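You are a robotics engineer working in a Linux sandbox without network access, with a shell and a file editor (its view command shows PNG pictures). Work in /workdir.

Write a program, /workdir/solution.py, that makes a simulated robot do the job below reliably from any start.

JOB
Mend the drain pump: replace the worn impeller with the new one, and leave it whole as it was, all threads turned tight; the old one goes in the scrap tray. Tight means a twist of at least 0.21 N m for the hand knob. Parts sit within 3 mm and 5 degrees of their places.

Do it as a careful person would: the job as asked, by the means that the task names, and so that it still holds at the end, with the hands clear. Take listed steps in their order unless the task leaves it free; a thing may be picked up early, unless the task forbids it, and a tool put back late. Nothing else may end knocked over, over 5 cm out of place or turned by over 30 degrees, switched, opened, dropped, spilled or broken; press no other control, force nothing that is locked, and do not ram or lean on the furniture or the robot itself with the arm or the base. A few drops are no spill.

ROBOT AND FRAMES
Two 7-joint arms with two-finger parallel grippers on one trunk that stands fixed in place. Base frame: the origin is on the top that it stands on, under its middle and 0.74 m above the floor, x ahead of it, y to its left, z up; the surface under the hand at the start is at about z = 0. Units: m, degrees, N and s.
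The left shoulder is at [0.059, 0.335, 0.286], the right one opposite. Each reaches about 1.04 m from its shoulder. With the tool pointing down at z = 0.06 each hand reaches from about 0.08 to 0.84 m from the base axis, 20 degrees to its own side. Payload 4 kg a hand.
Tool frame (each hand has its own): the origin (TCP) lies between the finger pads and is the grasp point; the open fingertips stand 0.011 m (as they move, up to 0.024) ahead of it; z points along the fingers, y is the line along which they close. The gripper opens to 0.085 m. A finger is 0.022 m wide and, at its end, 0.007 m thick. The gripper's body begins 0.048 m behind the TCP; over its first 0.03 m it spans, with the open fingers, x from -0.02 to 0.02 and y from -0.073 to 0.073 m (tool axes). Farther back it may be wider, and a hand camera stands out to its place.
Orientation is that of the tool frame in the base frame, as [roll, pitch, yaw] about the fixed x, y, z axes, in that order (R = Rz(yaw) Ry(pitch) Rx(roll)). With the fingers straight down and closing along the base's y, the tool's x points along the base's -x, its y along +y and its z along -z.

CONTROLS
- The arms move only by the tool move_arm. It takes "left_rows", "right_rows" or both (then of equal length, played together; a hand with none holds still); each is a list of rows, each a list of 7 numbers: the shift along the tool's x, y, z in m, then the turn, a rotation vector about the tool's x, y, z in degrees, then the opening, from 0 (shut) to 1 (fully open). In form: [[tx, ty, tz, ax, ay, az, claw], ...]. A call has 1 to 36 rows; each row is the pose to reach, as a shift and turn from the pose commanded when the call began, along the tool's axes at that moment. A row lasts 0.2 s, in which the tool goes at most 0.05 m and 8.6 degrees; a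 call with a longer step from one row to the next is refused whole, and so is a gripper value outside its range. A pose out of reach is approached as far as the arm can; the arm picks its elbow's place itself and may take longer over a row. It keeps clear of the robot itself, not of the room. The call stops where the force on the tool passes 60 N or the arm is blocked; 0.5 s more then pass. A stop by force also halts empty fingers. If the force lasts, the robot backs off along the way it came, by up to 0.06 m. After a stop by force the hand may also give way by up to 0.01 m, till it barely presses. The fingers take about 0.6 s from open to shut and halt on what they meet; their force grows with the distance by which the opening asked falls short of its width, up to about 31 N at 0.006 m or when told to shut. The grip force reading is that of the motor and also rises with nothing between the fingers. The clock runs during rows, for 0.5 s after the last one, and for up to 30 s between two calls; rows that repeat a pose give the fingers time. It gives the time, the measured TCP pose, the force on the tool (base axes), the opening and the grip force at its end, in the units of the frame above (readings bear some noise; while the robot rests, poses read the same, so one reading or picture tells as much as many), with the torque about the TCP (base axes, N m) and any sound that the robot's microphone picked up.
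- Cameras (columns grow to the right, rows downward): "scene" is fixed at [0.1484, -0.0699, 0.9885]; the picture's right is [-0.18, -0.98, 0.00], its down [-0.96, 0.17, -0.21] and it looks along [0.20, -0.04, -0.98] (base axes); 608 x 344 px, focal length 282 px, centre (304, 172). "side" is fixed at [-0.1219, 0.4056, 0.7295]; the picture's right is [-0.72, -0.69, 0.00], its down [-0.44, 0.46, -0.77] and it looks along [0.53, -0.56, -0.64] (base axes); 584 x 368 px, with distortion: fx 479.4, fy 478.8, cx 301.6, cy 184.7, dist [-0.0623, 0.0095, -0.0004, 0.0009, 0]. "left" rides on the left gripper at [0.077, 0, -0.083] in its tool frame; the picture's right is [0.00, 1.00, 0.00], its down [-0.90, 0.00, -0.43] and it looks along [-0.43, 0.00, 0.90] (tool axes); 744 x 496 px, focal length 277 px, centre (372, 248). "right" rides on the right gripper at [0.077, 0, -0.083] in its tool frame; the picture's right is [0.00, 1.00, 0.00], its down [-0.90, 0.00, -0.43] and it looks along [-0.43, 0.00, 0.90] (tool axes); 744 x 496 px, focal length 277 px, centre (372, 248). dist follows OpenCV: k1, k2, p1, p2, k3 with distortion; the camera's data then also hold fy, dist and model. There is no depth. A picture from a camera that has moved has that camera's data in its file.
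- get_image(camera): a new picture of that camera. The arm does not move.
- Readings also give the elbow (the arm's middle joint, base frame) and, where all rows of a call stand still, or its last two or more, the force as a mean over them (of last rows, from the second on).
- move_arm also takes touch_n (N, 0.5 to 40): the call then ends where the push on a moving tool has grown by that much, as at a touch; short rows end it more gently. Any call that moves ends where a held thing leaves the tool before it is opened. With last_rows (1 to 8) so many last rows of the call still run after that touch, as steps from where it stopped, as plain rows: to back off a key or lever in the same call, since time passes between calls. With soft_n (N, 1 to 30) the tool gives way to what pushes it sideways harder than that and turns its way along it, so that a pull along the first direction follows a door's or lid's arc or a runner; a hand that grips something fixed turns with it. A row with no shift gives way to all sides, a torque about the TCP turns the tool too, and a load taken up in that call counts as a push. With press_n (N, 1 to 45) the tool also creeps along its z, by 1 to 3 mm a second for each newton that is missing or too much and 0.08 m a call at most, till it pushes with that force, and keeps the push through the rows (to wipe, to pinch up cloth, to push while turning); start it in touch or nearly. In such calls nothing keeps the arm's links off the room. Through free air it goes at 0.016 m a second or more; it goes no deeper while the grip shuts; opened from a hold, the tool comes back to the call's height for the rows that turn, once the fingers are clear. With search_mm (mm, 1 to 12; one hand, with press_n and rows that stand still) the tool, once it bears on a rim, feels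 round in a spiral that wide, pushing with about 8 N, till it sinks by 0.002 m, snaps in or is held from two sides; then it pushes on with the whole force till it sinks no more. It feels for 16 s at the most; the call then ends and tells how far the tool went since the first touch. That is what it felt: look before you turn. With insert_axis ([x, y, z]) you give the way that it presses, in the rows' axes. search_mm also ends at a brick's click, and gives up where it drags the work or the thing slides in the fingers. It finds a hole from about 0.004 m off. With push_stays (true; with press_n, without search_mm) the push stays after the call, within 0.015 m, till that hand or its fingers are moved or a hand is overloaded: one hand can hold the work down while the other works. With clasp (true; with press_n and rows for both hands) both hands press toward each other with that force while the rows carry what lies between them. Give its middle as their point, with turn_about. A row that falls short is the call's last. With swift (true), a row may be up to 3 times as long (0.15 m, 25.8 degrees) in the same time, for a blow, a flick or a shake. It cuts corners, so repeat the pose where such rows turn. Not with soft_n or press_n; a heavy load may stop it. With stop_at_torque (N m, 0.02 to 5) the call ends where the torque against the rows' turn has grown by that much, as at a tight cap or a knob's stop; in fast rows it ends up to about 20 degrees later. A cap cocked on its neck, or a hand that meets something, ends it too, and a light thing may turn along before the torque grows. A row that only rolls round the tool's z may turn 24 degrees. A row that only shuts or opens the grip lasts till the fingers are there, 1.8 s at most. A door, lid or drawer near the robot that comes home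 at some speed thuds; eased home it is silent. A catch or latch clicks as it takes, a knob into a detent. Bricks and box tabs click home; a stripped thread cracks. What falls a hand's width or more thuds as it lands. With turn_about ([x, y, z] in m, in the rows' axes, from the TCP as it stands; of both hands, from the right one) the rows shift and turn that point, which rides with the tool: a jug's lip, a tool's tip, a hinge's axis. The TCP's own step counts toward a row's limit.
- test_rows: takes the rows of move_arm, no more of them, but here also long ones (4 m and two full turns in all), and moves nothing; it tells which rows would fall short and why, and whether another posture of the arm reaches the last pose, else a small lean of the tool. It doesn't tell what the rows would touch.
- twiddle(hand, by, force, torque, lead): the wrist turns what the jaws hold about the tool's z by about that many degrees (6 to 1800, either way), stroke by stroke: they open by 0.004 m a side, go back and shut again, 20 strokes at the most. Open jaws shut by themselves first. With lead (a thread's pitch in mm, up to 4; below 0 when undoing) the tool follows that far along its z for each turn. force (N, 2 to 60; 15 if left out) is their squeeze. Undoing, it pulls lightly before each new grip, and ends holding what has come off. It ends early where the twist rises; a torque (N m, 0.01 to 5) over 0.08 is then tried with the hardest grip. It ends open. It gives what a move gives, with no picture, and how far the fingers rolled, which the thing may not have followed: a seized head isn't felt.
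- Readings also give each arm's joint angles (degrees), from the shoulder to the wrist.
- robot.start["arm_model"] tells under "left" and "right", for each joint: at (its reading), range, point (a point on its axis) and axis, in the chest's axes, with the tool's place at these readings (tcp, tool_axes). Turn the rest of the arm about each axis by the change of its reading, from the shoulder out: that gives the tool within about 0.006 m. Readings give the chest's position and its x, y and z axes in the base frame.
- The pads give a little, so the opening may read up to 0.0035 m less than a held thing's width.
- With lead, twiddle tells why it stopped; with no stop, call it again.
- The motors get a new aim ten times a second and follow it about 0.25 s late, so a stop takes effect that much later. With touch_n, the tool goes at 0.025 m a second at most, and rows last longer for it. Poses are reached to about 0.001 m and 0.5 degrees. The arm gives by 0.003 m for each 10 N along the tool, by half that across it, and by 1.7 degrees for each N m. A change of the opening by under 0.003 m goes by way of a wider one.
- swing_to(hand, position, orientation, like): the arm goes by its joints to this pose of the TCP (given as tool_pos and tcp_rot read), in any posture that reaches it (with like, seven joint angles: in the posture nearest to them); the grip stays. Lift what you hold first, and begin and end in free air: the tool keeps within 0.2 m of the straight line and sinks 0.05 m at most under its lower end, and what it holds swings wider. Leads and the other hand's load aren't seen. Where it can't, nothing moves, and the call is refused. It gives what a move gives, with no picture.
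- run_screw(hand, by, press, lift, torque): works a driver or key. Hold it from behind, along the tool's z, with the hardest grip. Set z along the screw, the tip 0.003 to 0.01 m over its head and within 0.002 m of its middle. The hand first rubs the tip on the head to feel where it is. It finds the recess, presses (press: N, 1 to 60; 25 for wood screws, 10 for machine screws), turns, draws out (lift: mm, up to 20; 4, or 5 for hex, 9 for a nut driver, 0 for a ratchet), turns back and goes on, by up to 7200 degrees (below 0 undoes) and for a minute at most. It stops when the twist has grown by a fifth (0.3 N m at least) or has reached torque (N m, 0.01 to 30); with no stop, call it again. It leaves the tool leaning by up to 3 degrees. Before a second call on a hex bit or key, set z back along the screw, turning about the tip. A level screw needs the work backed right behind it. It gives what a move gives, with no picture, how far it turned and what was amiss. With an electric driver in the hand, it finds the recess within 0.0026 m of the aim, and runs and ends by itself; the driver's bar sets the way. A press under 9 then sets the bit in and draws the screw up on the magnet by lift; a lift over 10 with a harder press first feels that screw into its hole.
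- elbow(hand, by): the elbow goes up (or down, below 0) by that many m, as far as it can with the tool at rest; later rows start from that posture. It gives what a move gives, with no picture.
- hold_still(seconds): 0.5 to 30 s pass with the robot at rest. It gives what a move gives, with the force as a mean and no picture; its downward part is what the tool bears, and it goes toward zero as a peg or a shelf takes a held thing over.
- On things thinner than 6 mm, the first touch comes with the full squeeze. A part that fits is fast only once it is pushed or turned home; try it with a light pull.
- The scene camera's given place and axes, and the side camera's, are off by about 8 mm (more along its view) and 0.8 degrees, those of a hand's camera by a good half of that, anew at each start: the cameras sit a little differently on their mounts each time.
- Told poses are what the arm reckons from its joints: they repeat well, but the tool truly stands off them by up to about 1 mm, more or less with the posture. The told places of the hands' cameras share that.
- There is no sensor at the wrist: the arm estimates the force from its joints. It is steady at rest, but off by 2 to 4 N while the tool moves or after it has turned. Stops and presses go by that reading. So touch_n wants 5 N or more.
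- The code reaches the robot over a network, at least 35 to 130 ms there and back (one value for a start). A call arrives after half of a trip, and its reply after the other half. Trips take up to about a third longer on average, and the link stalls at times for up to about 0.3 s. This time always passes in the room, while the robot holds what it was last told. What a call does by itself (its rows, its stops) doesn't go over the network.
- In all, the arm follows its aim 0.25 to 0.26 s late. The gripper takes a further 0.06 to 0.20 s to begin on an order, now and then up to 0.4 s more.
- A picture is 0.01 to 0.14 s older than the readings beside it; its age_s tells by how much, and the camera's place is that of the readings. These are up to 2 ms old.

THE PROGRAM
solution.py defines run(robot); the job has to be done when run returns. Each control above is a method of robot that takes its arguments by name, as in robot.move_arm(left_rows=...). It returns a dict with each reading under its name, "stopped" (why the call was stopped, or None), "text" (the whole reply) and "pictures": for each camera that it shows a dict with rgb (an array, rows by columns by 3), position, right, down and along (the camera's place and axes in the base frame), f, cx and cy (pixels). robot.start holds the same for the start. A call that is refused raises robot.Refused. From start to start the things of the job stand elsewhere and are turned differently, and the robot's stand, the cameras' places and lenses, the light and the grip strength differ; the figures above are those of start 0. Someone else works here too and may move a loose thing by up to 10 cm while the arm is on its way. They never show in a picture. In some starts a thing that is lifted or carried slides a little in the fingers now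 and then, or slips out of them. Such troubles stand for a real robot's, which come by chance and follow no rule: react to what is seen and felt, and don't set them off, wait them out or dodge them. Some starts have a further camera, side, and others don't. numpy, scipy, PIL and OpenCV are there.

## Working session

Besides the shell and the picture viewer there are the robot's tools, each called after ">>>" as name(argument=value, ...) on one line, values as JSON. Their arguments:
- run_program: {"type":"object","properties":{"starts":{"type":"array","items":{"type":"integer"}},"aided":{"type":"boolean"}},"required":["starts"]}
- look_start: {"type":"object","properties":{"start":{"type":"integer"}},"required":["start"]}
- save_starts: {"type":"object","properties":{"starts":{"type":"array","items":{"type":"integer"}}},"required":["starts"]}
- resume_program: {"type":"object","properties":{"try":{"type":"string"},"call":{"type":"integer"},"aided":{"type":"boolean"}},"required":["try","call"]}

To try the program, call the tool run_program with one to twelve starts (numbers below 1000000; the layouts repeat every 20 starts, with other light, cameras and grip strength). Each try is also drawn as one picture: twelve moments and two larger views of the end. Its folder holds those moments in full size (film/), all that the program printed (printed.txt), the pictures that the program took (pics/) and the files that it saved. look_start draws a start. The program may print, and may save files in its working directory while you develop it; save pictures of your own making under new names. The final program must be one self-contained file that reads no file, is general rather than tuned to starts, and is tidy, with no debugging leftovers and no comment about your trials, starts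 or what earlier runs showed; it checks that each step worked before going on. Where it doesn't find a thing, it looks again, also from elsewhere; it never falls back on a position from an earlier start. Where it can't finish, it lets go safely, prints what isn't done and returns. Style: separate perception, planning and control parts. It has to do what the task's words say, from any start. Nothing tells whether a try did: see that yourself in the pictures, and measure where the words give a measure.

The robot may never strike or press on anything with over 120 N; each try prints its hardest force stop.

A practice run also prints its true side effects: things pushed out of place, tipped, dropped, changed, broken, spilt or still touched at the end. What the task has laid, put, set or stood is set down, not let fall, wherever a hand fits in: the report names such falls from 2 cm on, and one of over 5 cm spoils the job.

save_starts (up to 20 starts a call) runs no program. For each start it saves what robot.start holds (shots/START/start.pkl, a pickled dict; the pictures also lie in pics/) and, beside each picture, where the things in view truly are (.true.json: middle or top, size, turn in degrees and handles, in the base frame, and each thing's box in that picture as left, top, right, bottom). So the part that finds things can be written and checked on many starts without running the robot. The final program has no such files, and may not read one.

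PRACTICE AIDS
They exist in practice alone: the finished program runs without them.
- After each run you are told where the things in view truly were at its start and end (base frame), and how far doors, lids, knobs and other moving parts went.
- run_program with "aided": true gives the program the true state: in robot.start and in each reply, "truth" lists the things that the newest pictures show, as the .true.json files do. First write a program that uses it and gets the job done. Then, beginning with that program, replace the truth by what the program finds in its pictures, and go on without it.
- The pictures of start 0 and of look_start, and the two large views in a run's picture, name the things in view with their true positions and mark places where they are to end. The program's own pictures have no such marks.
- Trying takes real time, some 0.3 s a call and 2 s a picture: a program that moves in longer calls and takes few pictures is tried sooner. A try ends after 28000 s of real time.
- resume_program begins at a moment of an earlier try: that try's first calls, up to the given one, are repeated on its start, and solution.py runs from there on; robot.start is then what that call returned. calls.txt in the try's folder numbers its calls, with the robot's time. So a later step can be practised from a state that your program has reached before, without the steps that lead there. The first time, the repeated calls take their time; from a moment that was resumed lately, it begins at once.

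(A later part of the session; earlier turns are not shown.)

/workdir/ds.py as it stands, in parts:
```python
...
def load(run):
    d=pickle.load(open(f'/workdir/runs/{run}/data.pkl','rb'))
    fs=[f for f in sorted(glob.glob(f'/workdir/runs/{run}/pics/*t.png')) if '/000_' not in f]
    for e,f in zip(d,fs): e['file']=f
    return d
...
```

```bash
cd /workdir && cat src/d_scene.py src/e_planning.py src/f_control.py
```

```text
TABLE_MIDDLE, TABLE_SPAN = pose_of((0.35, 0.0)), 0.42
TOPPLED = 45


class Thing:
    """Something on the table.  A part of the pump also has a seat in the pump's frame, and grips
    for when it stands and when it lies."""

    def __init__(self, name, seat=None, *grips):
        self.name, self.look, self.seat, self.grips = name, LOOKS[name], seat, grips
        self.pose = None
        self.seated = self.fell = False

    def is_at(self, pose):
        return apart(self.pose, pose) < (0.003 if self.grips else 0.01)

    @property
    def grip(self):
        return self.grips[0 if tilt_of(self.pose) < TOPPLED else -1]

    @property
    def upright(self):
        return tilt_of(self.pose) < 5

    @property
    def middle(self):
        return apply(self.pose, self.look.shape.middle)

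    @property
    def lowest(self):
        return apply(self.pose, self.look.shape.corners)[:, 2].min()


class Scene:
    """Where everything was last seen; load is the part in the hand and held its pose in the tool frame."""

    def __init__(self, columns):
        self.columns = [(COLUMN, pose_of(column)) for column in columns]
        self.pump, self.load, self.held = None, None, None
        self.leaflet, self.tray = Thing("leaflet"), Thing("scrap tray")
        self.new = Thing("new impeller", IMPELLER_SEAT, IMPELLER_GRIP, LYING_IMPELLER_GRIP)
        self.worn = Thing("worn impeller", IMPELLER_SEAT, IMPELLER_GRIP, LYING_IMPELLER_GRIP)
        self.housing = Thing("pump housing", HOUSING_SEAT, HOUSING_GRIP, LYING_HOUSING_GRIP)
        self.plate = Thing("clamp plate", PLATE_SEAT, PLATE_GRIP)
        self.knobs = [Thing("hand knob", seat, KNOB_GRIP) for seat in KNOB_SEATS]
        self.things = [self.leaflet, self.tray, self.new, self.worn, self.housing, self.plate, *self.knobs]

    @property
    def held_angle(self):
        """The angle between the fingers and the axis of their load."""
        return np.degrees(np.arctan2(-self.held[0, 2], -self.held[2, 2]))

    def place_pump(self, pose):
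        self.pump = pose
        for part in (self.worn, self.housing, self.plate, *self.knobs):
            part.pose, part.seated = self.seat(part), True

    def seat(self, part):
        return self.pump @ part.seat

    def bodies(self, but=None):
        """Shape and pose of all that stands on the table."""
        things = [(thing.look.shape, thing.pose) for thing in self.things if thing not in (but, self.load)]
        return [(shape, pose) for shape, pose in self.columns + [(PUMP_BASE, self.pump)] + things if pose is not None]

    def views_of(self, thing, views):
        return [view.behind(self.bodies(but=thing)) for view in views]

    def note(self, thing, pose):
        """Record a sighting, if there is one, squared up with the table or the seat that bears the thing."""
        if pose is None:
            return False
        thing.pose, thing.seated = pose, False
        if thing.upright:
            x, y, z = pose[:3, 3]
            thing.pose = pose_of((x, y, z if z > 0.0025 else 0), yaw_of(pose))
        if thing.upright and thing.grips:
            seat = self.seat(thing)
            play = THREAD_LENGTH if thing in self.knobs else 0.0
            if apart(pose, seat) < 0.004 and -0.0045 < pose[2, 3] - seat[2, 3] < 0.0045 + play:
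                thing.pose, thing.seated = pose_of(seat[:3, 3], yaw_of(pose)), True
        return True

    def sight(self, thing, views):
        """Look for an upright thing where it was, in its seat and all over the table; tell if it was found."""
        views = self.views_of(thing, views)
        places = [(self.seat(thing), 0.006)] if thing.grips else []
        if thing.pose is not None:
            places = [(thing.pose, 0.012)] + places + [(at_height(thing.pose, 0), 0.13)]
        return any(self.note(thing, find(thing.look, views, around, span, rise=0.005 * (around[2, 3] > 0.01)))
                   for around, span in places + [(TABLE_MIDDLE, TABLE_SPAN)])

    def sight_fallen(self, part, views):
        """Look for a part that lies any way up on the table or on the pump."""
        areas = [(TABLE_MIDDLE, TABLE_SPAN)] + [(raised(self.pump, ledge), 0.07) for ledge in LEDGES]
        return self.note(part, find_fallen(part.look, self.views_of(part, views), areas))

    def examine(self, part, views):
        """Make out from several sides just how a sighted part lies."""
        place = pose_of(part.middle[:2])
        floors = (0, *LEDGES) if apart(place, self.pump) < 0.09 else (0,)
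        areas = [(raised(place, floor), 0.02 + part.look.shape.radius / 2) for floor in floors]
        return self.note(part, find_fallen(part.look, self.views_of(part, views), areas))

    def has_moved(self, part, view):
        views = self.views_of(part, [view])
        if views[0].shows(apply(part.pose, part.look.inside)).mean() < 0.4:
            return False
        pose = fit(part.look, part.pose, views, (0.003, 0.003, 0, 0, 0, 4))
        return pose is None or not part.is_at(pose)

    def sight_load(self, view):
        """See how far the load has slid down or spun between the fingers."""
        look, views = self.load.look, self.views_of(self.load, [view])
        slid = [raised(view.tool @ self.held, by) for by in np.arange(-0.014, 0.007, 0.002)]
        pose = max(slid, key=partial(support, look, views=views))
        pose = best_turn(look, pose, views, np.linspace(-2, 2, 21) * self.load.grip.spin)
        pose = fit(look, pose, views, (0.0003, 0.0003, 0.004, 0, 0, self.load.grip.spin))
        if pose is not None:
            self.held = np.linalg.inv(view.tool) @ pose

    def sits_true(self, part):
        turn = wrap(yaw_of(part.pose) - yaw_of(self.seat(part)), part.look.shape.period)
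        return part.seated and (part in self.knobs or abs(turn) < 4)

    def looks_whole(self, views):
        pose = fit(LOOKS["pump"], self.pump, views, (0.003, 0.003, 0.003, 0, 0, 4))
        return (pose is not None and apart(pose, self.pump) < 0.003
                and all(self.sight(part, views) and self.sits_true(part) for part in (self.plate, *self.knobs)))

    def stands_aside(self, part):
        return part.upright and part.lowest < TRAY_FLOOR and not self.in_tray(part)

    def in_tray(self, part):
        x, y, _ = apply(np.linalg.inv(self.tray.pose), part.middle)
        return max(abs(x), abs(y)) < 0.04 and part.lowest < 2 * TRAY_FLOOR

    def bare(self, points, views):
        """Whether each point looks like plain table top in most of the pictures that show it."""
        votes = [view.shows(points) * (brownness(sample(view.hues, view.project(points))) - 0.5) for view in views]
        return np.sum(votes, axis=0) > 0


# ======================================================================================
# Planning
# ======================================================================================

CRUISE_HEIGHT = 0.20
LOAD_HEIGHT = 0.04
MARGIN = 0.018
LOOKOUTS = [hand_down((0.30, y, 0.33), yaw) for y, yaw in ((-0.12, 0), (0.12, 0), (0.15, 180), (-0.15, 180))]
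PARKING = (0.36, 0.50, 0.42)
WRIST_RANGE = 165
STROKE = 288
MOST_LEAN = 60


class Setback(Exception):
    """A step didn't work out."""


def rounds_of(pump):
    """Tool poses from which the camera sees the pump from four sides and from straight above."""
    sides = [hand_down((0, 0, 0.175), yaw) for yaw in (0, -90, -180, -270)]
    return [at_height(pump, 0) @ pose for pose in [hand_down((0.035, 0, 0.175), 0, -25)] + sides]


def hand_points(opening):
    return np.vstack([hand_shape(opening).skin(), WRIST.skin()])


def summit(poses):
    return max(pose[2, 3] for pose in poses)


class Planner:
    """Chooses routes, grasps and places that the arm reaches and where the hand has room."""

    def __init__(self, scene, arm):
        self.scene, self.arm = scene, arm

    def room(self, points, but=None):
        return min(shape.distance(pose, points).min() for shape, pose in self.scene.bodies(but))

    def rise(self, points, margin, but=None):
        """How far the points must go up to be over all that stands on the table."""
        return max(shape.exits(pose, points, points + (0, 0, 1), margin).max() for shape, pose in self.scene.bodies(but))

    def clear_heights(self, tools):
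        """For each tool pose, the least height at which hand and load pass over everything."""
        hand = hand_shape(self.arm.opening)
        outline = np.vstack([hand.corners, hand.skin()[::5], WRIST.skin()])
        if self.scene.load:
            outline = np.vstack([outline, apply(self.scene.held, self.scene.load.look.shape.lattice())])
        sunk = [apply(at_height(tool, 0), outline) for tool in tools]
        return np.array([max(self.rise(points, MARGIN), LOAD_HEIGHT - points[:, 2].min()) for points in sunk])

    def route(self, goal):
        """The legs of the way to goal: up, across and down, unless it lies straight above or below."""
        start, turn = self.arm.aim, self.arm.turn_to(goal)
        step = 0.015 if self.scene.load else 0.04
        if apart(start, goal) < 0.012 and np.linalg.norm(rotvec_of(np.linalg.inv(start) @ goal)) < 20 and abs(turn) < 20:
            return [line(start, goal, turn, step)]
        track = [start] + line(start, at_height(goal, start[2, 3]), turn, step)
        arches = []
        for bow in (0, 0.04, -0.04, 0.08, -0.08, 0.12, -0.12):
            arches.append(self.arch(track, goal, bow))
            if summit(arches[-1]) < max(CRUISE_HEIGHT, summit([start, goal])) + 0.03:
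                break
        arch = min(arches, key=summit)
        across = [pose for before, after in zip(arch, arch[1:]) for pose in line(before, after, step=1.2 * step)]
        return [line(start, arch[0], step=step), across, line(arch[-1], goal, step=step)]

    def arch(self, track, goal, bow):
        """A level track, bowed aside and lifted over what is in its way.  A load is kept as low as may be."""
        start = track[0]
        aside = bow * np.cross((0, 0, 1), goal[:3, 3] - start[:3, 3]) / max(apart(start, goal), 0.1)
        track = [pose_of(np.sin(angle) * aside) @ pose for angle, pose in zip(np.linspace(0, np.pi, len(track)), track)]
        heights = np.r_[start[2, 3], maximum_filter1d(self.clear_heights(track), 3), goal[2, 3]]
        heights = np.minimum(np.maximum.accumulate(heights), np.maximum.accumulate(heights[::-1])[::-1])
        least = 0 if self.scene.load else max(CRUISE_HEIGHT, summit([start, goal]))
        return [at_height(pose, max(height, least)) for pose, height in zip(track, heights[1:])]

    def overhead(self):
        return at_height(self.arm.aim, max(CRUISE_HEIGHT, self.arm.aim[2, 3]))

    def viewpoints(self, part):
        """Tool poses from which the camera sees a part from three sides."""
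        away = part.middle[:2] - self.arm.shoulder
        spot = self.arm.shoulder + away / np.linalg.norm(away) * np.clip(np.linalg.norm(away), 0.26, 0.68)
        tools = [self.arm.upright(spot, twist) for twist in (-120, 0, 120)]
        return [at_height(tool, max(height, part.lowest + 0.12)) for tool, height in zip(tools, self.clear_heights(tools))]

    def choose(self, options, opening, part):
        """Of (tool pose, cost) pairs, the pose that is cheapest once room and turning are counted in."""
        hand, ranked = hand_points(opening), []
        for tool, cost in options:
            points = apply(tool, hand)
            if abs(self.arm.twist(tool)) < WRIST_RANGE and points[:, 2].min() > 0 and not self.rise(points, -0.002, part):
                squeeze = max(0, MARGIN - self.room(points, part))
                ranked.append((cost + 3000 * squeeze + abs(self.arm.turn_to(tool)) / 30, tool))
        ranked.sort(key=lambda entry: entry[0])
        return next((tool for _, tool in ranked if self.arm.reaches(self.route(tool))), None)

    def grasp(self, part):
        """The tool's pose for taking a part, as nearly along the part's axis as will do."""
        grip, yaws = part.grip, part.grip.yaws
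        if TOPPLED < tilt_of(part.pose) < 180 - TOPPLED:
            yaws = np.degrees(np.arctan2(part.pose[2, 1], part.pose[2, 0])) + np.array([0, 180])
        for angle in (0, 10, 20, *range(30, 181, 15)):
            options = [(grip.tool(part.pose, yaw, way), abs(wrap(yaw, part.look.shape.period)) * grip.spin / 30)
                       for yaw in yaws for way in {angle, -angle}]
            limit = np.clip(angle, MOST_LEAN / 2, MOST_LEAN) + 5
            tool = self.choose([option for option in options if lean_of(option[0]) < limit], grip.opening, part)
            if tool is not None:
                return tool
        raise Setback(f"the hand can't get at the {part.name}")

    def stud_grasp(self, knob, twist):
        """The tool's pose on the flats of a knob on its stud, with the wrist near this twist."""
        position = self.onto_stud(knob)[:3, 3]
        yaw = yaw_of(self.arm.upright(position, twist))
        return hand_down(position, yaw + wrap(yaw_of(knob.pose) - yaw, knob.grip.yaws.step))

    def onto_stud(self, knob):
        """The tool's pose that has a knob on the tip of its stud, with the wrist ready to screw it on."""
        return self.arm.upright(knob.grip.tool(raised(self.scene.seat(knob), THREAD_LENGTH))[:3, 3], STROKE / 2)

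    def delivery(self, place, turns, rest=np.eye(4)):
        """The tool's pose that has the load at a place, turned about the vertical by any of these angles."""
        options = [(place @ pose_of(yaw=turn) @ rest @ np.linalg.inv(self.scene.held), 0) for turn in turns]
        return self.choose(options, self.scene.load.grip.opening, self.scene.load)

    def into_seat(self):
        part = self.scene.load
        tool = self.delivery(self.scene.seat(part), np.arange(0, 360, part.look.shape.period))
        if tool is None:
            raise Setback(f"the {part.name} can't be fitted with this grasp")
        return tool

    def into_tray(self):
        tool = self.delivery(at_height(self.scene.tray.pose, TRAY_FLOOR), range(0, 360, 30))
        if tool is None:
            raise Setback("the hand can't get at the scrap tray")
        return tool

    def free_spots(self, radius, views):
        """Bare places of this size near the pump and well within reach, the best first."""
        spots = np.array(list(itertools.product(np.arange(0.14, 0.52, 0.01), np.arange(-0.4, 0.4, 0.01), [0.0])))
        gap = np.min([shape.level_distance(pose, spots) for shape, pose in self.scene.bodies()], axis=0) - radius
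        crowd = np.min([shape.level_distance(pose, spots) for shape, pose in self.scene.columns], axis=0)
        reach = np.linalg.norm(spots[:, :2] - self.arm.shoulder, axis=1)
        bare = np.mean([self.scene.bare(spots + (x, y, 0), views) for x, y in circle(radius, corners=8)], axis=0)
        cost = (np.linalg.norm(spots - self.scene.pump[:3, 3], axis=1) + 0.3 * ramp(gap, 0.035, 0.01)
                + 0.2 * ramp(crowd, 0.16, 0.08) + 0.4 * ramp(abs(reach - 0.46), 0.13, 0.24) + 0.5 * (1 - bare))
        return spots[gap > 0.01][np.argsort(cost[gap > 0.01])[:60:6]]

    def onto_table(self, views):
        """The tool's pose that sets the load down on a free spot, as nearly upright as the grasp allows."""
        shape, angle = self.scene.load.look.shape, self.scene.held_angle
        spots = self.free_spots(shape.radius + (0 if abs(angle) < 25 else 0.02), views)
        for limit, spot in itertools.product((MOST_LEAN, 45, 30), spots):
            attitude = hand_down((0, 0, 0), yaw_of(self.arm.aim), np.clip(angle, -limit, limit)) @ self.scene.held
            tool = self.delivery(pose_of(spot), range(0, 360, 45), shape.resting(attitude))
            if tool is not None:
                return tool
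        raise Setback(f"there is no free spot for the {self.scene.load.name}")


# ======================================================================================
# Control
# ======================================================================================

WIDE_OPEN = 0.085
MOST_ROWS = 36


class Arm:
    """One arm.  Rows count from the pose last commanded, which is kept as aim."""

    def __init__(self, robot, hand):
        self.robot, self.hand, self.reply = robot, hand, robot.start
        model = robot.start["arm_model"][hand]
        self.shoulder = np.array(model["point"][0][:2])
        self.wrist_sense = -np.sign(np.dot(model["axis"][6], model["tool_axes"][2]))
        self.aim, self.claw = self.tool, min(self.opening, WIDE_OPEN)
        self.mount = Mount(robot.start["pictures"][hand], self.tool)

    @property
    def tool(self):
        axes = Rotation.from_euler("xyz", self.reply[self.hand + "_tcp_rot"], degrees=True).as_matrix()
        return pose_of(self.reply[self.hand + "_tool_pos"], axes=axes)

    @property
    def opening(self):
        return self.reply[self.hand + "_opening"]

    @property
    def wrist(self):
        return self.wrist_sense * self.reply[self.hand + "_joint angles"][6]

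    def upright(self, position, twist):
        """The tool pointing down, with the wrist turned this far from its middle."""
        x, y = np.subtract(position[:2], self.shoulder)
        return hand_down(position, np.degrees(np.arctan2(y, x)) + 180 + twist)

    def twist(self, tool):
        return wrap(yaw_of(tool) - yaw_of(self.upright(tool[:3, 3], 0)))

    def turn_to(self, goal):
        """The turn about the vertical that leads to goal without winding the wrist past its stop."""
        roughly = self.twist(goal) - self.wrist
        return roughly + wrap(yaw_of(goal) - yaw_of(self.aim) - roughly)

    def rows(self, poses, opening):
        steps = [np.linalg.inv(self.aim) @ pose for pose in poses]
        rows = [np.r_[step[:3, 3], rotvec_of(step), opening / WIDE_OPEN].round(7).tolist() for step in steps]
        return {self.hand + "_rows": rows}

    def reaches(self, legs):
        poses = [pose for leg in legs for pose in leg[::-5][::-1]]
        return self.robot.test_rows(**self.rows(poses, self.claw))["text"].startswith("every row is in reach")

    def play(self, poses, opening=None, **options):
        """Run through the poses; tell whether the last one was reached without a stop."""
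        self.claw = self.claw if opening is None else opening
        for first in range(0, len(poses), MOST_ROWS):
            part = poses[first:first + MOST_ROWS]
            self.reply = self.robot.move_arm(**self.rows(part, self.claw), **options)
            self.aim = self.tool if self.reply["stopped"] else part[-1]
            if "left the tool" in (self.reply["stopped"] or ""):
                raise Setback("the part has slipped out of the fingers")
            if self.reply["stopped"]:
                return False
        return True

    def follow(self, poses, opening=None):
        if not self.play(poses, opening):
            raise Setback(f"the arm was stopped: {self.reply['stopped']}")

    def travel(self, legs, opening=None):
        """Go along a route through free air, moving the fingers once the hand is up; tell whether it arrived."""
        goal = legs[-1][-1]
        for leg, claw in zip(legs[:-1], (None, opening)):
            self.follow(leg, claw)
        self.follow(legs[-1] + [goal, goal], opening)
        for _ in range(2):
            if self.is_at(goal, 0.0015, 0.7) or not self.is_at(goal, 0.005, 5):
                break
            self.aim = self.tool
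            self.follow(line(self.aim, goal) + [goal, goal])
        arrived = self.is_at(goal, 0.003, 1.5)
        self.aim = goal if arrived else self.tool
        return arrived

    def is_at(self, goal, shift, turn):
        miss = np.linalg.inv(goal) @ self.tool
        return np.linalg.norm(miss[:3, 3]) < shift and np.linalg.norm(rotvec_of(miss)) < turn

    def grip(self, opening):
        self.follow([self.aim], opening)

    def feel(self, height, force, step):
        """Go straight up or down to a height; tell whether nothing was met on the way."""
        goal = at_height(self.aim, height)
        free = self.play(line(self.aim, goal, step=step), touch_n=force)
        self.aim = goal if free else at_height(goal, self.tool[2, 3])
        return free

    def gives(self, by):
        """Pull or push a little, up or down; tell whether the tool came along."""
        before = at_height(self.aim, self.tool[2, 3])
        self.follow([raised(before, by)] * 2)
        if (self.tool[2, 3] - before[2, 3]) / by > 0.4:
            return True
        self.follow([before])
        return False

    def land(self, lowest):
        """Sink until something bears what the hand holds; tell whether that happened above lowest."""
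        while not self.feel(lowest, 6, 0.002):
            if not self.gives(-0.002):
                return True
        return not self.gives(-0.002)

    def wiggle_in(self):
        """Press down and feel round for the way in."""
        self.play([self.aim] * 5, press_n=10, search_mm=3)
        self.aim = self.tool

    def roll(self, turn):
        """Turn the upright hand counter-clockwise, as seen from above."""
        angles = np.linspace(0, turn, int(np.ceil(abs(turn) / 12)) + 1)[1:]
        self.follow([self.aim @ pose_of(yaw=-angle) for angle in angles])

    def twist_tight(self, turn, torque):
        """Turn a knob clockwise; give the angle at which the torque was reached, or None."""
        self.reply = self.robot.twiddle(hand=self.hand, by=turn, force=30, torque=torque, lead=THREAD_PITCH * 1000)
        self.aim, self.claw = self.tool, self.opening
        if "rose to the torque" not in self.reply["text"]:
            return None
        return float(re.search(r"fingers rolled: (-?[\d.]+)", self.reply["text"]).group(1))

    def view(self):
        picture = self.robot.get_image(camera=self.hand)["pictures"][self.hand]
        return View(picture, self.tool, self.mount, [(hand_shape(self.opening), self.tool)])
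```

```bash
cd /workdir && cat src/g_job.py devtail.py e9.py ed.py lg.sh
```

```text
# ======================================================================================
# The job
# ======================================================================================

HOVER = 0.045
TIGHT_TORQUE = 0.4
ATTEMPTS = 5


class Repair:
    """The steps of the job.  Each one checks its outcome and can be taken up again after a setback."""

    def __init__(self, robot):
        self.arm, self.idle = Arm(robot, "right"), Arm(robot, "left")
        self.scene = Scene([self.arm.shoulder, self.idle.shoulder, (0, 0)])
        self.planner = Planner(self.scene, self.arm)
        self.table_views = []
        self.wound = {}
        self.last_part = None

    def steps(self):
        scene = self.scene
        yield "find the pump", self.find_pump
        yield "find the scrap tray and the new impeller", self.find_others
        for number, knob in enumerate(scene.knobs, 1):
            yield f"take off hand knob {number}", partial(self.take_off_knob, knob)
        for part in (scene.plate, scene.housing):
            yield f"take off the {part.name}", partial(self.take_off, part)
        yield "put the worn impeller in the scrap tray", self.scrap
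        for part in (scene.new, scene.housing, scene.plate):
            yield f"fit the {part.name}", partial(self.fit, part)
        for number, knob in enumerate(scene.knobs, 1):
            yield f"start hand knob {number} on its stud", partial(self.start_thread, knob)
            yield f"run hand knob {number} down", partial(self.run_down, knob)
        yield "turn both hand knobs tight", self.tighten
        yield "check the finished work", self.inspect

    def go(self, goal, opening=None):
        if not self.arm.travel(self.planner.route(goal), opening):
            raise Setback("the arm fell short of its aim")

    # Looking

    def find_pump(self):
        self.idle.travel(Planner(self.scene, self.idle).route(self.idle.upright(PARKING, self.idle.wrist)))
        for lookout in LOOKOUTS:
            overview = self.view_from(lookout)
            pump = find(LOOKS["pump"], [overview], TABLE_MIDDLE, TABLE_SPAN, rise=0.02)
            if pump is not None:
                views = [self.view_from(tool) for tool in rounds_of(pump)]
                pump = calibrate(self.arm.mount, at_height(pump, 0), views)
            if pump is not None:
                self.scene.place_pump(pump)
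                self.table_views = self.scene.views_of(None, [overview] + views)
                return
        raise Setback("the pump is nowhere to be seen")

    def find_others(self):
        self.scene.sight(self.scene.leaflet, self.table_views)
        for thing in (self.scene.tray, self.scene.new):
            if not self.scene.sight(thing, self.table_views):
                self.search(thing)

    def view_from(self, tool):
        self.arm.travel(self.planner.route(tool), None if self.scene.load else WIDE_OPEN)
        return self.arm.view()

    def search(self, thing):
        """Look for a thing from one place after another.  A loose part may lie any way up."""
        scene, loose = self.scene, bool(thing.grips)
        for tool in [self.planner.overhead()] + LOOKOUTS:
            views = [self.view_from(tool)]
            for spot in (scene.sight, scene.sight_fallen) if loose else (scene.sight,):
                if spot(thing, views) and (thing.seated or not loose or self.examine(thing)):
                    return
        raise Setback(f"the {thing.name} is nowhere to be seen")

    def examine(self, part):
        return self.scene.examine(part, [self.view_from(tool) for tool in self.planner.viewpoints(part)])

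    def look_at(self, thing):
        """Bring the thing's pose up to date; tell whether it was seen from here, where it was expected."""
        expected = thing.pose
        if thing.upright and self.scene.sight(thing, [self.arm.view()]):
            return thing.is_at(expected)
        self.search(thing)
        return False

    def hover(self, thing, plan, opening=None):
        """Bring the hand over a thing, following it until it stays put; give the pose planned for it."""
        for _ in range(6):
            expected = thing.pose
            if thing.upright:
                self.go(raised(plan(), HOVER), opening)
                self.look_at(thing)
            if thing.is_at(expected):
                return plan()
        raise Setback(f"the {thing.name} doesn't stay put")

    # Taking and putting

    def reach(self, part, grasp):
        """Lower the open fingers round a part."""
        self.go(raised(grasp, 0.03), part.grip.opening)
        if not self.arm.feel(grasp[2, 3], 10, 0.005):
            raise Setback(f"the fingers met something on the way to the {part.name}")
        if not part.seated and self.scene.has_moved(part, self.arm.view()):
            raise Setback(f"the {part.name} has moved")

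    def holds(self, part):
        return self.arm.claw == 0 and abs(self.arm.opening - part.grip.width) < 0.003

    def shut_on(self, part):
        self.arm.grip(0)
        if not self.holds(part):
            raise Setback(f"the fingers missed the {part.name}")

    def lift(self, part, held):
        self.scene.load, self.scene.held = part, held
        if not self.arm.feel(self.arm.aim[2, 3] + part.grip.draw, 15, 0.004):
            raise Setback(f"the {part.name} didn't come up freely")

    def take(self, part):
        self.last_part, part.fell = part, False
        grasp = self.hover(part, partial(self.planner.grasp, part), part.grip.opening)
        self.reach(part, grasp)
        self.shut_on(part)
        self.lift(part, np.linalg.inv(grasp) @ part.pose)

    def take_upright(self, part):
        """Take a part from straight above; one that lies or is awkward to reach is first stood on a free spot."""
        for _ in range(4):
            self.take(part)
            if max(lean_of(self.arm.aim), abs(self.scene.held_angle)) < 2:
                return
            self.put_aside()
        raise Setback(f"the {part.name} can't be stood up")

    def check_load(self):
        if not self.holds(self.scene.load):
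            raise Setback(f"the {self.scene.load.name} has slipped out of the fingers")
        self.scene.sight_load(self.arm.view())

    def lower(self, tool, clearance):
        """Lower the load until it is borne, aiming at the place that it has with the tool at this pose.

        Gives how far above that place it came to rest.
        """
        place = tool @ self.scene.held
        self.go(raised(tool, clearance + 0.012))
        self.check_load()
        tool = place @ np.linalg.inv(self.scene.held)
        self.go(raised(tool, clearance))
        if not self.arm.land(tool[2, 3] - 0.006):
            raise Setback(f"nothing bears the {self.scene.load.name}")
        self.check_load()
        return (self.arm.tool @ self.scene.held)[2, 3] - place[2, 3]

    def release(self, height):
        """Let go of the load, which stands at this height, back off and see where it is."""
        part, self.scene.load = self.scene.load, None
        opening = part.grip.opening
        self.scene.note(part, at_height(self.arm.tool @ self.scene.held, height))
        self.arm.grip(opening)
        self.go(raised(self.arm.aim, HOVER))
        if lean_of(self.arm.aim) < 5:
            self.look_at(part)
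        elif not self.examine(part):
            self.search(part)

    def put_aside(self):
        tool = self.planner.onto_table(self.table_views)
        height = (tool @ self.scene.held)[2, 3]
        if self.lower(tool, 0.025) > (0.0035 if lean_of(tool) < 5 else 0.01):
            raise Setback(f"the {self.scene.load.name} came down on something")
        self.release(height)

    # Opening the pump

    def take_off_knob(self, knob):
        self.last_part = knob
        if knob.seated:
            grasp = self.hover(knob, partial(self.planner.stud_grasp, knob, -STROKE / 2), knob.grip.opening)
        if knob.seated:
            self.reach(knob, grasp)
            self.unscrew(knob)
            self.lift(knob, np.linalg.inv(grasp) @ raised(knob.pose, THREAD_LENGTH))
            self.put_aside()
        self.take_off(knob)

    def unscrew(self, knob):
        grasp = self.arm.aim
        for _ in range(12):
            self.shut_on(knob)
            self.arm.roll(STROKE)
            if self.arm.gives(0.0035):
                return
            self.arm.grip(knob.grip.opening)
            self.arm.roll(-STROKE)
            self.arm.follow([grasp])
        raise Setback("the hand knob doesn't come off")

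    def take_off(self, part):
        if not self.scene.stands_aside(part):
            self.take(part)
            self.put_aside()

    def scrap(self):
        worn, tray = self.scene.worn, self.scene.tray
        if worn.fell or not self.scene.in_tray(worn):
            self.take_upright(worn)
            if self.lower(self.hover(tray, self.planner.into_tray), 0.028) > 0.005:
                raise Setback("the worn impeller came down on something")
            if not self.look_at(tray):
                raise Setback("the scrap tray has moved")
            self.release(TRAY_FLOOR)
        if not self.scene.in_tray(worn):
            raise Setback("the worn impeller isn't in the scrap tray")

    # Closing it

    def fit(self, part):
        self.take_upright(part)
        seat = self.scene.seat(part)[2, 3]
        if self.lower(self.planner.into_seat(), part.grip.draw) > 0.003:
            self.arm.wiggle_in()
            self.check_load()
            if (self.arm.tool @ self.scene.held)[2, 3] > seat + 0.004:
                raise Setback(f"the {part.name} doesn't go into its seat")
        self.release(seat)
        if not self.scene.sits_true(part):
            raise Setback(f"the {part.name} doesn't sit true")

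    def start_thread(self, knob):
        self.take_upright(knob)
        if abs(self.lower(self.planner.onto_stud(knob), knob.grip.draw)) > 0.0045:
            raise Setback("the hand knob missed its stud")
        self.arm.follow([raised(self.arm.aim, -0.0015)])
        self.arm.roll(-STROKE)
        if self.arm.gives(0.0035):
            raise Setback("the thread didn't catch")
        self.wound[knob] = STROKE
        self.release((self.arm.tool @ self.scene.held)[2, 3])

    def run_down(self, knob):
        """Turn a knob on by the length of its thread, so that both meet the plate together."""
        whole = 360 * THREAD_LENGTH / THREAD_PITCH
        self.reach_for_knob(knob, STROKE / 2)
        while self.wound[knob] < whole:
            turn = min(STROKE, whole - self.wound[knob])
            self.shut_on(knob)
            self.wound[knob] += turn
            self.arm.roll(-turn)
            self.arm.grip(knob.grip.opening)
            if self.wound[knob] < whole:
                self.arm.roll(turn)

    def reach_for_knob(self, knob, twist):
        grasp = self.hover(knob, partial(self.planner.stud_grasp, knob, twist), knob.grip.opening)
        if not knob.seated:
            raise Setback("the hand knob isn't on its stud")
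        self.reach(knob, grasp)

    def tighten(self):
        """Tighten the knobs by turns until both, one right after the other, take the torque almost at once."""
        firm = 0
        for knob in self.scene.knobs * 10:
            self.reach_for_knob(knob, 60)
            rolled = self.arm.twist_tight(90, TIGHT_TORQUE)
            firm = firm + 1 if rolled is not None and rolled < 15 else 0
            if firm == len(self.scene.knobs):
                return
        raise Setback("the hand knobs don't come tight")

    def inspect(self):
        scene = self.scene
        self.go(self.arm.upright((*scene.tray.pose[:2, 3], CRUISE_HEIGHT), self.arm.wrist))
        self.look_at(scene.tray)
        self.look_at(scene.worn)
        self.scrap()
        if not scene.looks_whole([self.view_from(tool) for tool in rounds_of(scene.pump)[1:3]]):
            raise Setback("the pump doesn't look whole")

    # After a setback, and at the end

    def recover(self):
        """Get the hand empty and clear, and see where the part is that it was working on."""
        part = self.scene.load
        if part and self.holds(part) and self.arm.feel(self.planner.overhead()[2, 3], 20, 0.005):
            view = self.arm.view()
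            for thing in self.scene.things:
                if thing not in (part, self.scene.leaflet) and not thing.seated:
                    self.scene.sight(thing, [view])
            self.put_aside()
        elif part:
            part.fell = True
            self.scene.note(part, pose_of(self.arm.aim[:2, 3]))
        self.let_go()
        if self.last_part:
            self.search(self.last_part)

    def lay_down(self):
        """Stand the load on the table without any check, as a last resort."""
        tool = self.planner.onto_table(self.table_views)
        self.go(raised(tool, HOVER))
        self.arm.land(tool[2, 3] - 0.015)

    def withdraw(self):
        self.let_go()
        self.go(LOOKOUTS[0], WIDE_OPEN)

    def let_go(self):
        self.scene.load = None
        if self.arm.claw == 0:
            self.arm.grip(min(WIDE_OPEN, self.arm.opening + 0.009))
        self.arm.travel(self.planner.route(self.planner.overhead()))


def persist(robot, step, recover=None):
    """Try a step until it works; tell whether it did."""
    for attempt in range(ATTEMPTS):
        try:
            if attempt and recover:
                recover()
            step()
            return True
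        except (Setback, robot.Refused) as setback:
            print(f"Setback: {setback}")
    return False


def run(robot):
    repair = Repair(robot)
    steps = list(repair.steps())
    while steps and persist(robot, steps[0][1], repair.recover):
        steps.pop(0)
    if repair.scene.load and not persist(robot, repair.recover):
        persist(robot, repair.lay_down)
    persist(robot, repair.withdraw)
    print("Not done: " + "; ".join(name for name, _ in steps) if steps else "The pump is mended.")


# ---- development logging (not part of the final program)
import builtins, pickle, time, traceback
_run = run
def run(robot):
    np.set_printoptions(suppress=True); log = open('log.txt', 'w'); DATA = []; S = {'truth': None, 't': 0}
    def say(*a): builtins.print('%6.1f' % S['t'], *a, file=log, flush=True)
    def both(*a): say(*a); builtins.print('%6.1f' % S['t'], *a)
    globals()['print'] = both
    def P(p): return 'None' if p is None else '(%.1f %.1f %.1f y%.1f t%.0f)' % (*(p[:3, 3] * 1000), yaw_of(p), tilt_of(p))
    def truth(name, near):
        T = [t for t in S['truth'] or [] if t['name'] == name]
        if not T or near is None: return ''
        t = min(T, key=lambda t: np.linalg.norm(np.array(t['centre'][:2]) - near[:2, 3]))
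        p = pose_of((*t['centre'][:2], t['foot_top_z'][0]), t['yaw'] + (0 if 'knob' in name else 90))
        p = p @ pose_of((0.0138, 0)) if 'housing' in name else p @ pose_of((-0.0965, 0)) if name == 'leaflet' else p
        return 'err(%.1f %.1f %.1f y%.0f) tilt %s' % (*((near - p)[:3, 3] * 1000), wrap(yaw_of(near) - yaw_of(p), LOOKS[name].shape.period), t['tilt'])
    class Proxy:
        Refused = robot.Refused; start = robot.start
        def __getattr__(s, name):
            def call(**kw):
                r = getattr(robot, name)(**kw)
                if name == 'test_rows':
                    if not r['text'].startswith('every'): say('   unreachable', r['text'][:150])
                    return r
                if name == 'get_image':
                    S['truth'] = r.get('truth'); r = {**S['last'], **r}
                    DATA.append(dict(tag='/'.join(f.name for f in traceback.extract_stack()[-6:-2]), t=r['t'], cam={k: v for k, v in r['pictures']['right'].items() if k != 'rgb'}, pos=np.array(r['right_tool_pos']), R=Rotation.from_euler('xyz', r['right_tcp_rot'], degrees=True).as_matrix(), op=r['right_opening'], truth=S['truth'], hand='right'))
                    return r
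                S['t'] = r['t']; S['last'] = {k: v for k, v in r.items() if k != 'pictures'}
                who = [f.name for f in traceback.extract_stack()[:-1] if f.name not in ('play', 'follow', 'wrapped')][-1]
                say('     ', who, len(kw.get('right_rows', [])), np.round(np.array(r['right_tool_pos']) * 1000, 1), r['right_tcp_rot'], 'F', r['right_force'], 'op', r['right_opening'], 'q7', r['right_joint angles'][6], *[x[:110] for x in r['text'].split('\n') if not x.startswith(('left', 'right', 'chest', 't:'))])
                return r
            return call
    def hook(cls, name, after):
        f = getattr(cls, name)
        def wrapped(self, *a, **k):
            t = time.process_time(); r = f(self, *a, **k); say('  ', name, *after(self, r, *a), 'pic', len(DATA) - 1, '%.1fs' % (time.process_time() - t)); return r
        setattr(cls, name, wrapped)
    hook(Scene, 'sight', lambda s, r, th, v: (th.name, r, P(th.pose), 'seated' * th.seated, truth(th.name, th.pose), 'a%.2f' % agreement(th.look, th.pose, s.views_of(th, v)) if r else ''))
    for nm in ('sight_fallen', 'examine'): hook(Scene, nm, lambda s, r, th, v: (th.name, r, P(th.pose), 'seated' * th.seated, truth(th.name, th.pose), 'a%.2f' % agreement(th.look, th.pose, s.views_of(th, v)) if r else ''))
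    _note = Scene.note
    def note(s, th, p):
        if p is not None: say('   note', th.name, P(p), truth(th.name, p))
        return _note(s, th, p)
    Scene.note = note
    hook(Planner, 'route', lambda s, r, g: ('top %.0f' % (1000 * summit(sum(r, []))), [len(l) for l in r]))
    hook(Scene, 'sight_load', lambda s, r, v: (s.load.name, P(v.tool @ s.held), truth(s.load.name, v.tool @ s.held), 'a%.2f' % agreement(s.load.look, v.tool @ s.held, s.views_of(s.load, [v]))))
    hook(Scene, 'looks_whole', lambda s, r, v: (r, 'a%.2f' % agreement(LOOKS['pump'], s.pump, v)))
    hook(Scene, 'has_moved', lambda s, r, th, v: (th.name, r, truth(th.name, th.pose), 'a%.2f' % agreement(th.look, th.pose, s.views_of(th, [v]))))
    hook(Scene, 'place_pump', lambda s, r, p: (P(p),))
    hook(Planner, 'choose', lambda s, r, *a: (P(r),))
    hook(Repair, 'lower', lambda s, r, *a: ('%.1f' % (r * 1000),))
    hook(Repair, 'find_pump', lambda s, r: (S.update(error=s.arm.mount.error, told=s.arm.mount.told, pump=s.scene.pump), s.arm.mount.error))
    steps = Repair.steps
    def noisy(self):
        for name, f in steps(self):
            yield name, (lambda name=name, f=f: (say('==', name), f()))
    Repair.steps = noisy
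    try: _run(Proxy())
    except Exception: both(traceback.format_exc())
    finally: pickle.dump(DATA, open('data.pkl', 'wb')); S.pop('truth'); pickle.dump(S, open('state.pkl', 'wb')); log.close()


# ---- development only: lets the load fall on purpose
class Drop: rows = None; scene = None; rng = None
_play = Arm.play
def play(self, poses, opening=None, **opt):
    if Drop.rows is not None and Drop.scene.load and self.claw == 0 and opening is None and not opt and poses:
        if Drop.rows < min(len(poses), 30):
            poses = poses[:Drop.rows + 4]; poses = poses + [poses[-1]] * 2
            rows = self.rows(poses, 0)
            for row in rows['right_rows'][Drop.rows:]: row[6] = (Drop.scene.load.grip.width + 0.008) / WIDE_OPEN
            self.reply = self.robot.move_arm(**rows); self.aim = poses[-1]; Drop.rows = None
            self.reply = self.robot.hold_still(seconds=1.5)
            raise Setback("dropped on purpose")
        Drop.rows = max(0, Drop.rows - len(poses))
    return _play(self, poses, opening, **opt)
Arm.play = play
_lift = Repair.lift
def lift(self, part, held):
    _lift(self, part, held)
    if Drop.rng is None:
        Drop.rng = np.random.default_rng(int(self.arm.robot.start['pictures']['right']['rgb'].sum())); Drop.n = 0
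        Drop.when = set(Drop.rng.choice(13, 3, replace=False))
    Drop.scene = self.scene
    Drop.rows = int(Drop.rng.integers(2, 18)) if Drop.n in Drop.when else None
    Drop.n += 1
Repair.lift = lift
def ed(f,*pairs):
    f='/workdir/'+f; s=open(f).read()
    for a,b in zip(pairs[::2],pairs[1::2]):
        assert s.count(a)==1,(s.count(a),a)
        s=s.replace(a,b)
    open(f,'w').write(s)
#!/bin/bash
# lg.sh RUN from to [pattern]
awk -v a=$2 -v b=$3 '$1+0>=a && $1+0<=b' runs/$1/log.txt | grep -E "${4:-Setback|sight|examine|choose|has_moved|==|lower|unreach|feel}" | cut -c1-170 | sed 's/  */ /g' | uniq
```

```bash
cd /workdir && cat e10.py; diff -r src_018 src | head -150; ls runs | tail -50
```

```text
def steps(self):
    a = self.arm; R = a.robot
    def show(tag): builtins.print(tag, np.round(a.reply['right_joint angles']).astype(int).tolist(), np.round(a.reply['right_elbow'], 2).tolist(), a.is_at(a.aim, .003, 1.5), [x[:120] for x in a.reply['text'].split('\n') if not x.startswith(('left', 'right', 'chest', 't:'))])
    def go(t, tag): r = a.travel(self.planner.route(t)); show('%s %s' % (tag, r))
    def f():
        self.idle.travel(Planner(self.scene, self.idle).route(self.idle.upright(PARKING, self.idle.wrist)))
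        show('start'); go(LOOKOUTS[0], 'look')
        a.reply = R.elbow(hand='right', by=0.3); show('elbow')
        pump = pose_of((0.325, 0))
        for t in rounds_of(pump): go(t, 'round')
        for p in ((0.2, -0.15), (0.23, 0.27), (0.45, -0.3), (0.3, 0.1)): go(a.upright((*p, 0.2), 0), str(p))
        for yaw in (35, 80, 125, 170):
            for lean in (45, -45, 0):
                go(hand_down((0.33, -0.02, 0.2), yaw + 90, lean), 'yaw %d lean %d' % (yaw + 90, lean))
            a.reply = R.elbow(hand='right', by=0.3); show('elbow')
        a.reply = R.swing_to(hand='right', position=[0.3, -0.12, 0.33], orientation=[180, 0, 40], like=[40, 0, 0, 90, 0, 90, 0]); a.aim = a.tool; show('swing')
    yield 'x', f
Repair.steps = steps
ATTEMPTS = 1
diff -r src_018/c_vision.py src/c_vision.py
6a7
> ANY_WAY = (0.01, 0.01, 0.005, 10, 10, 10)
199,200c200,201
< def agreement(look, pose, views):
<     """How well edges and tint bear out the thing at this pose, from 0 to 1."""
---
> def tint_match(look, pose, views):
>     """How well the thing's tint is seen where it would be at this pose, from 0 to 1."""
203a205,213
>     return ramp(tints[seen].mean(), 0.1, 0.5) if seen.any(axis=0).mean() >= 0.25 else 0.0
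> 
> 
> def tinted_support(look, pose, views):
>     return (edge_scores(look, pose, views) * tint_match(look, pose, views) - BY_CHANCE).sum()
> 
> 
> def agreement(look, pose, views):
>     """How well edges and tint bear out the thing at this pose, from 0 to 1."""
205,207c215,219
<     if seen.any(axis=0).mean() < 0.25 or edges.size < 25:
<         return 0.0
<     return edges.mean() * ramp(tints[seen].mean(), 0.1, 0.5)
---
>     return edges.mean() * tint_match(look, pose, views) if edges.size >= 25 else 0.0
> 
> 
> def likeliest(look, poses, views):
>     return max(poses, key=partial(support, look, views=views), default=None)
211c223
<     return max((pose @ pose_of(yaw=turn) for turn in turns), key=partial(support, look, views=views))
---
>     return likeliest(look, [pose @ pose_of(yaw=turn) for turn in turns], views)
274c286
<     pose = max(poses, key=partial(support, look, views=views))
---
>     pose = likeliest(look, poses, views)
290a303,322
> def best_shift(look, pose, views, shifts):
>     """The highest support that one of the shifts gives the pose, and the pose so shifted."""
>     scores = (edge_scores(look, pose, views, shifts) - BY_CHANCE).sum(axis=1)
>     return scores.max(), pose_of(shifts[scores.argmax()]) @ pose
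> 
> 
> def tumble(look, pose, views):
>     """The best supported pose that tipping and shifting lead to, step by step, from a given one."""
>     shifts = np.array(list(itertools.product(np.arange(-0.01, 0.011, 0.002), repeat=3)))
>     middle = pose_of(look.shape.middle)
>     for angle in (30, 20, 20, 10):
>         rivals = [pose]
>         for x, y in [(0, 0), *circle(angle, corners=8)]:
>             rival = pose @ middle @ pose_of(axes=turned((x, y, 0))) @ np.linalg.inv(middle)
>             rival = best_shift(look, rival, views, shifts)[1]
>             rivals.append(nudged(rival, refine(look.shape, rival, views, ANY_WAY)))
>         pose = best_turn(look, likeliest(look, rivals, views), views, range(0, look.shape.period, 6))
>     return pose
> 
> 
299,307c331,336
<         scores = np.array([(edge_scores(look, place @ rest, views, shifts) - BY_CHANCE).sum(axis=1) for rest in rests])
<         for best in np.argsort(scores.max(axis=1))[-6:]:
<             pose = pose_of(shifts[scores[best].argmax()]) @ place @ rests[best]
<             poses.append(nudged(pose, refine(look.shape, pose, views, (0.01, 0.01, 0.001, 0, 0, 10))))
<     poses = [pose for pose in poses if agreement(look, pose, views) > BY_CHANCE]
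<     if not poses:
<         return None
<     pose = best_turn(look, max(poses, key=partial(support, look, views=views)), views, range(0, look.shape.period, 2))
<     return fit(look, pose, views, (0.01, 0.01, 0.005, 5, 5, 10) if len(views) > 1 else (0.01, 0.01, 0, 0, 0, 10))
---
>         ranked = sorted((best_shift(look, place @ rest, views, shifts) for rest in rests), key=lambda entry: entry[0])
>         rivals = [nudged(pose, refine(look.shape, pose, views, ANY_WAY)) for _, pose in ranked[-6:]]
>         poses.append(likeliest(look, rivals, views))
>     poses.sort(key=partial(tinted_support, look, views=views))
>     poses = [fit(look, tumble(look, pose, views), views, ANY_WAY) for pose in poses[-3:]]
>     return likeliest(look, [pose for pose in poses if pose is not None], views)
320c349
<     pump = max((pose_of(solution[:2], yaw_of(pose)) for _, pose in sightings), key=partial(support, look, views=views))
---
>     pump = likeliest(look, [pose_of(solution[:2], yaw_of(pose)) for _, pose in sightings], views)
333c362
<     "clamp plate": Look(PLATE, redness, PLATE.prisms[0], 180, rests=[(12, 90), (30, 90), (165, 90), (180, 0)]),
---
>     "clamp plate": Look(PLATE, redness, PLATE.prisms[0], 180, rests=[(20, 90), (45, 0), (90, 0), (170, 90)]),
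014_start3
014_start5
014_start8
015_start100
015_start101
015_start102
015_start103
015_start104
015_start105
015_start106
015_start107
015_start108
015_start109
015_start110
015_start111
016_start0
016_start10
016_start11
016_start12
016_start13
016_start2
016_start4
016_start6
016_start7
016_start9
017_start112
017_start113
017_start114
017_start115
017_start116
017_start117
017_start118
017_start119
017_start120
017_start121
017_start122
017_start123
018_start124
018_start125
018_start126
018_start127
018_start128
018_start129
018_start130
018_start131
018_start132
018_start133
018_start134
018_start135
019_start123
```

View /workdir/start0/pics/000_side.png

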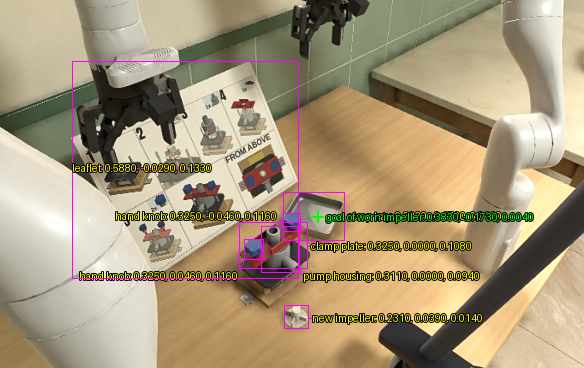

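```bash
cd /workdir && cat runs/019_start123/printed.txt | cut -c1-220; python - <<'E'
import pickle,glob,numpy as np
for f in sorted(glob.glob('shots/*/start.pkl'),key=lambda s:int(s.split('/')[1])):
    s=pickle.load(open(f,'rb'))
    print(f.split('/')[1], np.round(s['right_joint angles']).astype(int).tolist(), np.round(s['right_tool_pos'],2), np.round(s['left_tool_pos'],2), np.round(s['arm_model']['right']['point'][0],3), np.round(s['arm_model']['right']['axis'][0],1))
print(s['arm_model']['right'])
E
```

```text
start [113, -32, 68, 103, 30, 90, 131] [0.16, -0.53, 0.64] True []
look True [140, -16, 83, 102, 16, 80, 120] [0.15, -0.39, 0.69] True []
elbow [138, -11, 86, 102, 12, 79, 126] [0.12, -0.37, 0.7] True []
round False [177, -49, 92, 74, 28, 101, 103] [0.37, -0.34, 0.57] True []
round False [177, -49, 92, 74, 28, 101, 103] [0.37, -0.34, 0.57] True []
round False [175, -36, 94, 93, 36, 81, 20] [0.3, -0.34, 0.63] True []
round False [175, -39, 91, 95, 40, 81, 9] [0.32, -0.34, 0.62] True []
round False [176, -39, 92, 96, 41, 80, 0] [0.32, -0.34, 0.62] True []
(0.2, -0.15) True [142, -22, 72, 133, 25, 57, -34] [0.19, -0.42, 0.68] True []
(0.23, 0.27) True [86, 50, 29, 53, -22, 82, 12] [0.09, -0.01, 0.56] True []
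(0.45, -0.3) True [44, 25, 56, 107, -23, 61, 25] [0.2, -0.21, 0.67] True []
(0.3, 0.1) True [83, 33, 36, 88, -20, 66, 18] [0.09, -0.1, 0.64] True []
yaw 125 lean 45 True [51, 36, 50, 110, -62, 88, -28] [0.22, -0.14, 0.62] True []
yaw 125 lean -45 True [105, 49, 56, 91, 3, 74, -111] [-0.02, -0.02, 0.56] True []
yaw 125 lean 0 True [81, 24, 45, 104, -20, 60, -83] [0.1, -0.16, 0.67] True []
elbow [75, 22, 36, 104, -16, 59, -88] [0.11, -0.17, 0.67] True []
yaw 170 lean 45 True [33, 44, 8, 79, -30, 96, -28] [0.31, -0.17, 0.59] True []
yaw 170 lean -45 True [118, 30, 51, 122, 37, 38, -112] [-0.03, -0.14, 0.65] True []
yaw 170 lean 0 True [61, 20, 17, 103, -7, 57, -52] [0.14, -0.2, 0.68] True []
elbow [61, 20, 17, 103, -7, 57, -52] [0.14, -0.2, 0.68] True []
yaw 215 lean 45 True [45, 53, 3, 60, -8, 112, -8] [0.3, -0.1, 0.54] True []
yaw 215 lean -45 True [10, 22, -67, 144, 110, 46, -133] [0.21, -0.31, 0.68] True []
yaw 215 lean 0 True [4, 42, -75, 101, 43, 72, -55] [0.34, -0.32, 0.6] True []
elbow [32, 22, -23, 102, 10, 58, -23] [0.2, -0.25, 0.68] True []
yaw 260 lean 45 True [48, 53, -24, 64, 27, 111, 8] [0.28, -0.08, 0.54] True []
yaw 260 lean -45 True [-32, 35, -74, 136, -10, 1, 61] [0.26, -0.46, 0.64] True []
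yaw 260 lean 0 True [25, 24, -32, 102, 14, 59, 17] [0.21, -0.26, 0.67] True []
elbow [34, 22, -19, 102, 8, 58, 23] [0.19, -0.25, 0.68] True []
swing [36, 2, -5, 101, 0, 78, -1] [0.07, -0.33, 0.71] True []
 128.6 The pump is mended.
0 [-38, 30, -75, 82, 28, 89, 145] [ 0.47 -0.28  0.34] [0.43 0.15 0.33] [ 0.06  -0.33  -0.128] [0. 0. 1.]
1 [19, 23, -22, 73, 8, 86, 140] [ 0.45 -0.08  0.34] [0.48 0.33 0.33] [ 0.06  -0.33  -0.128] [0. 0. 1.]
2 [21, 10, -20, 85, 4, 86, 139] [ 0.36 -0.1   0.37] [0.37 0.27 0.38] [ 0.06  -0.33  -0.128] [0. 0. 1.]
3 [-40, 32, -77, 88, 32, 85, 142] [ 0.47 -0.28  0.31] [0.36 0.09 0.33] [ 0.06  -0.33  -0.128] [0. 0. 1.]
4 [15, 7, -23, 83, 3, 90, 142] [ 0.36 -0.12  0.39] [0.33 0.18 0.38] [ 0.06  -0.33  -0.128] [0. 0. 1.]
5 [48, 21, 1, 72, 0, 87, 133] [0.38 0.01 0.35] [0.4  0.48 0.32] [ 0.06  -0.33  -0.128] [0. 0. 1.]
6 [40, 18, -6, 85, 2, 77, 135] [ 0.37 -0.03  0.31] [0.41 0.47 0.34] [ 0.06  -0.33  -0.128] [0. 0. 1.]
7 [4, 22, -35, 86, 13, 76, 140] [ 0.44 -0.13  0.29] [0.47 0.28 0.36] [ 0.06  -0.33  -0.128] [0. 0. 1.]
8 [36, 11, -4, 79, 1, 90, 140] [ 0.37 -0.08  0.39] [0.32 0.2  0.4 ] [ 0.06  -0.33  -0.128] [0. 0. 1.]
9 [45, 20, -1, 83, 0, 77, 134] [ 0.38 -0.01  0.3 ] [0.44 0.45 0.39] [ 0.06  -0.33  -0.128] [0. 0. 1.]
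10 [38, 18, -7, 87, 2, 75, 135] [ 0.37 -0.04  0.3 ] [0.4  0.48 0.3 ] [ 0.06  -0.33  -0.128] [0. 0. 1.]
11 [-6, 19, -44, 85, 13, 82, 142] [ 0.43 -0.15  0.33] [0.33 0.18 0.39] [ 0.06  -0.33  -0.128] [0. 0. 1.]
12 [15, 10, -26, 86, 4, 85, 139] [ 0.36 -0.11  0.36] [0.33 0.19 0.38] [ 0.06  -0.33  -0.128] [0. 0. 1.]
13 [-25, 17, -61, 85, 15, 86, 144] [ 0.41 -0.2   0.36] [0.35 0.13 0.4 ] [ 0.06  -0.33  -0.128] [0. 0. 1.]
14 [30, 26, -12, 62, 5, 92, 140] [ 0.46 -0.03  0.37] [0.31 0.21 0.4 ] [ 0.06  -0.33  -0.128] [0. 0. 1.]
15 [41, 31, 0, 55, 0, 94, 139] [0.46 0.02 0.36] [0.45 0.44 0.37] [ 0.06  -0.33  -0.128] [0. 0. 1.]
16 [4, 19, -33, 79, 10, 85, 143] [ 0.44 -0.13  0.35] [0.37 0.27 0.37] [ 0.06  -0.33  -0.128] [0. 0. 1.]
17 [-26, 32, -66, 82, 29, 85, 141] [ 0.49 -0.23  0.31] [0.42 0.19 0.3 ] [ 0.06  -0.33  -0.128] [0. 0. 1.]
18 [41, 14, 0, 75, 0, 91, 139] [ 0.37 -0.05  0.39] [0.44 0.31 0.3 ] [ 0.06  -0.33  -0.128] [0. 0. 1.]
19 [43, 19, -2, 81, 1, 80, 134] [ 0.38 -0.01  0.32] [0.42 0.46 0.39] [ 0.06  -0.33  -0.128] [0. 0. 1.]
{'at': [43.18, 19.15, -2.4, 80.83, 0.82, 80.05, 134.39], 'range': [[-175.0, 175.0], [-126.0, 126.0], [-175.0, 175.0], [2.0, 145.0], [-175.0, 175.0], [-117.0, 117.0], [-175.0, 175.0]], 'point': [[0.06, -0.33, -0.1283], [0.0637, -0.3339, 0.0], [0.1184, -0.2913, 0.1988], [0.1642, -0.2396, 0.3976], [0.3033, -0.0885, 0.3616], [0.3762, -0.0139, 0.3433], [0.3761, -0.0139, 0.1758]], 'axis': [[0.0, 0.0, 1.0], [-0.6843, 0.7292, 0.0], [-0.2393, -0.2245, -0.9447], [-0.7125, 0.7015, 0.0137], [-0.6893, -0.7035, 0.1731], [-0.7143, 0.6998, -0.0004], [-0.0001, 0.0005, 1.0]], 'slides': [False, False, False, False, False, False, False], 'tcp': [0.3761, -0.0139, 0.0338], 'tool_axes': [[-1.0, 0.0004, -0.0001], [0.0004, 1.0, -0.0005], [0.0001, -0.0005, -1.0]]}
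```

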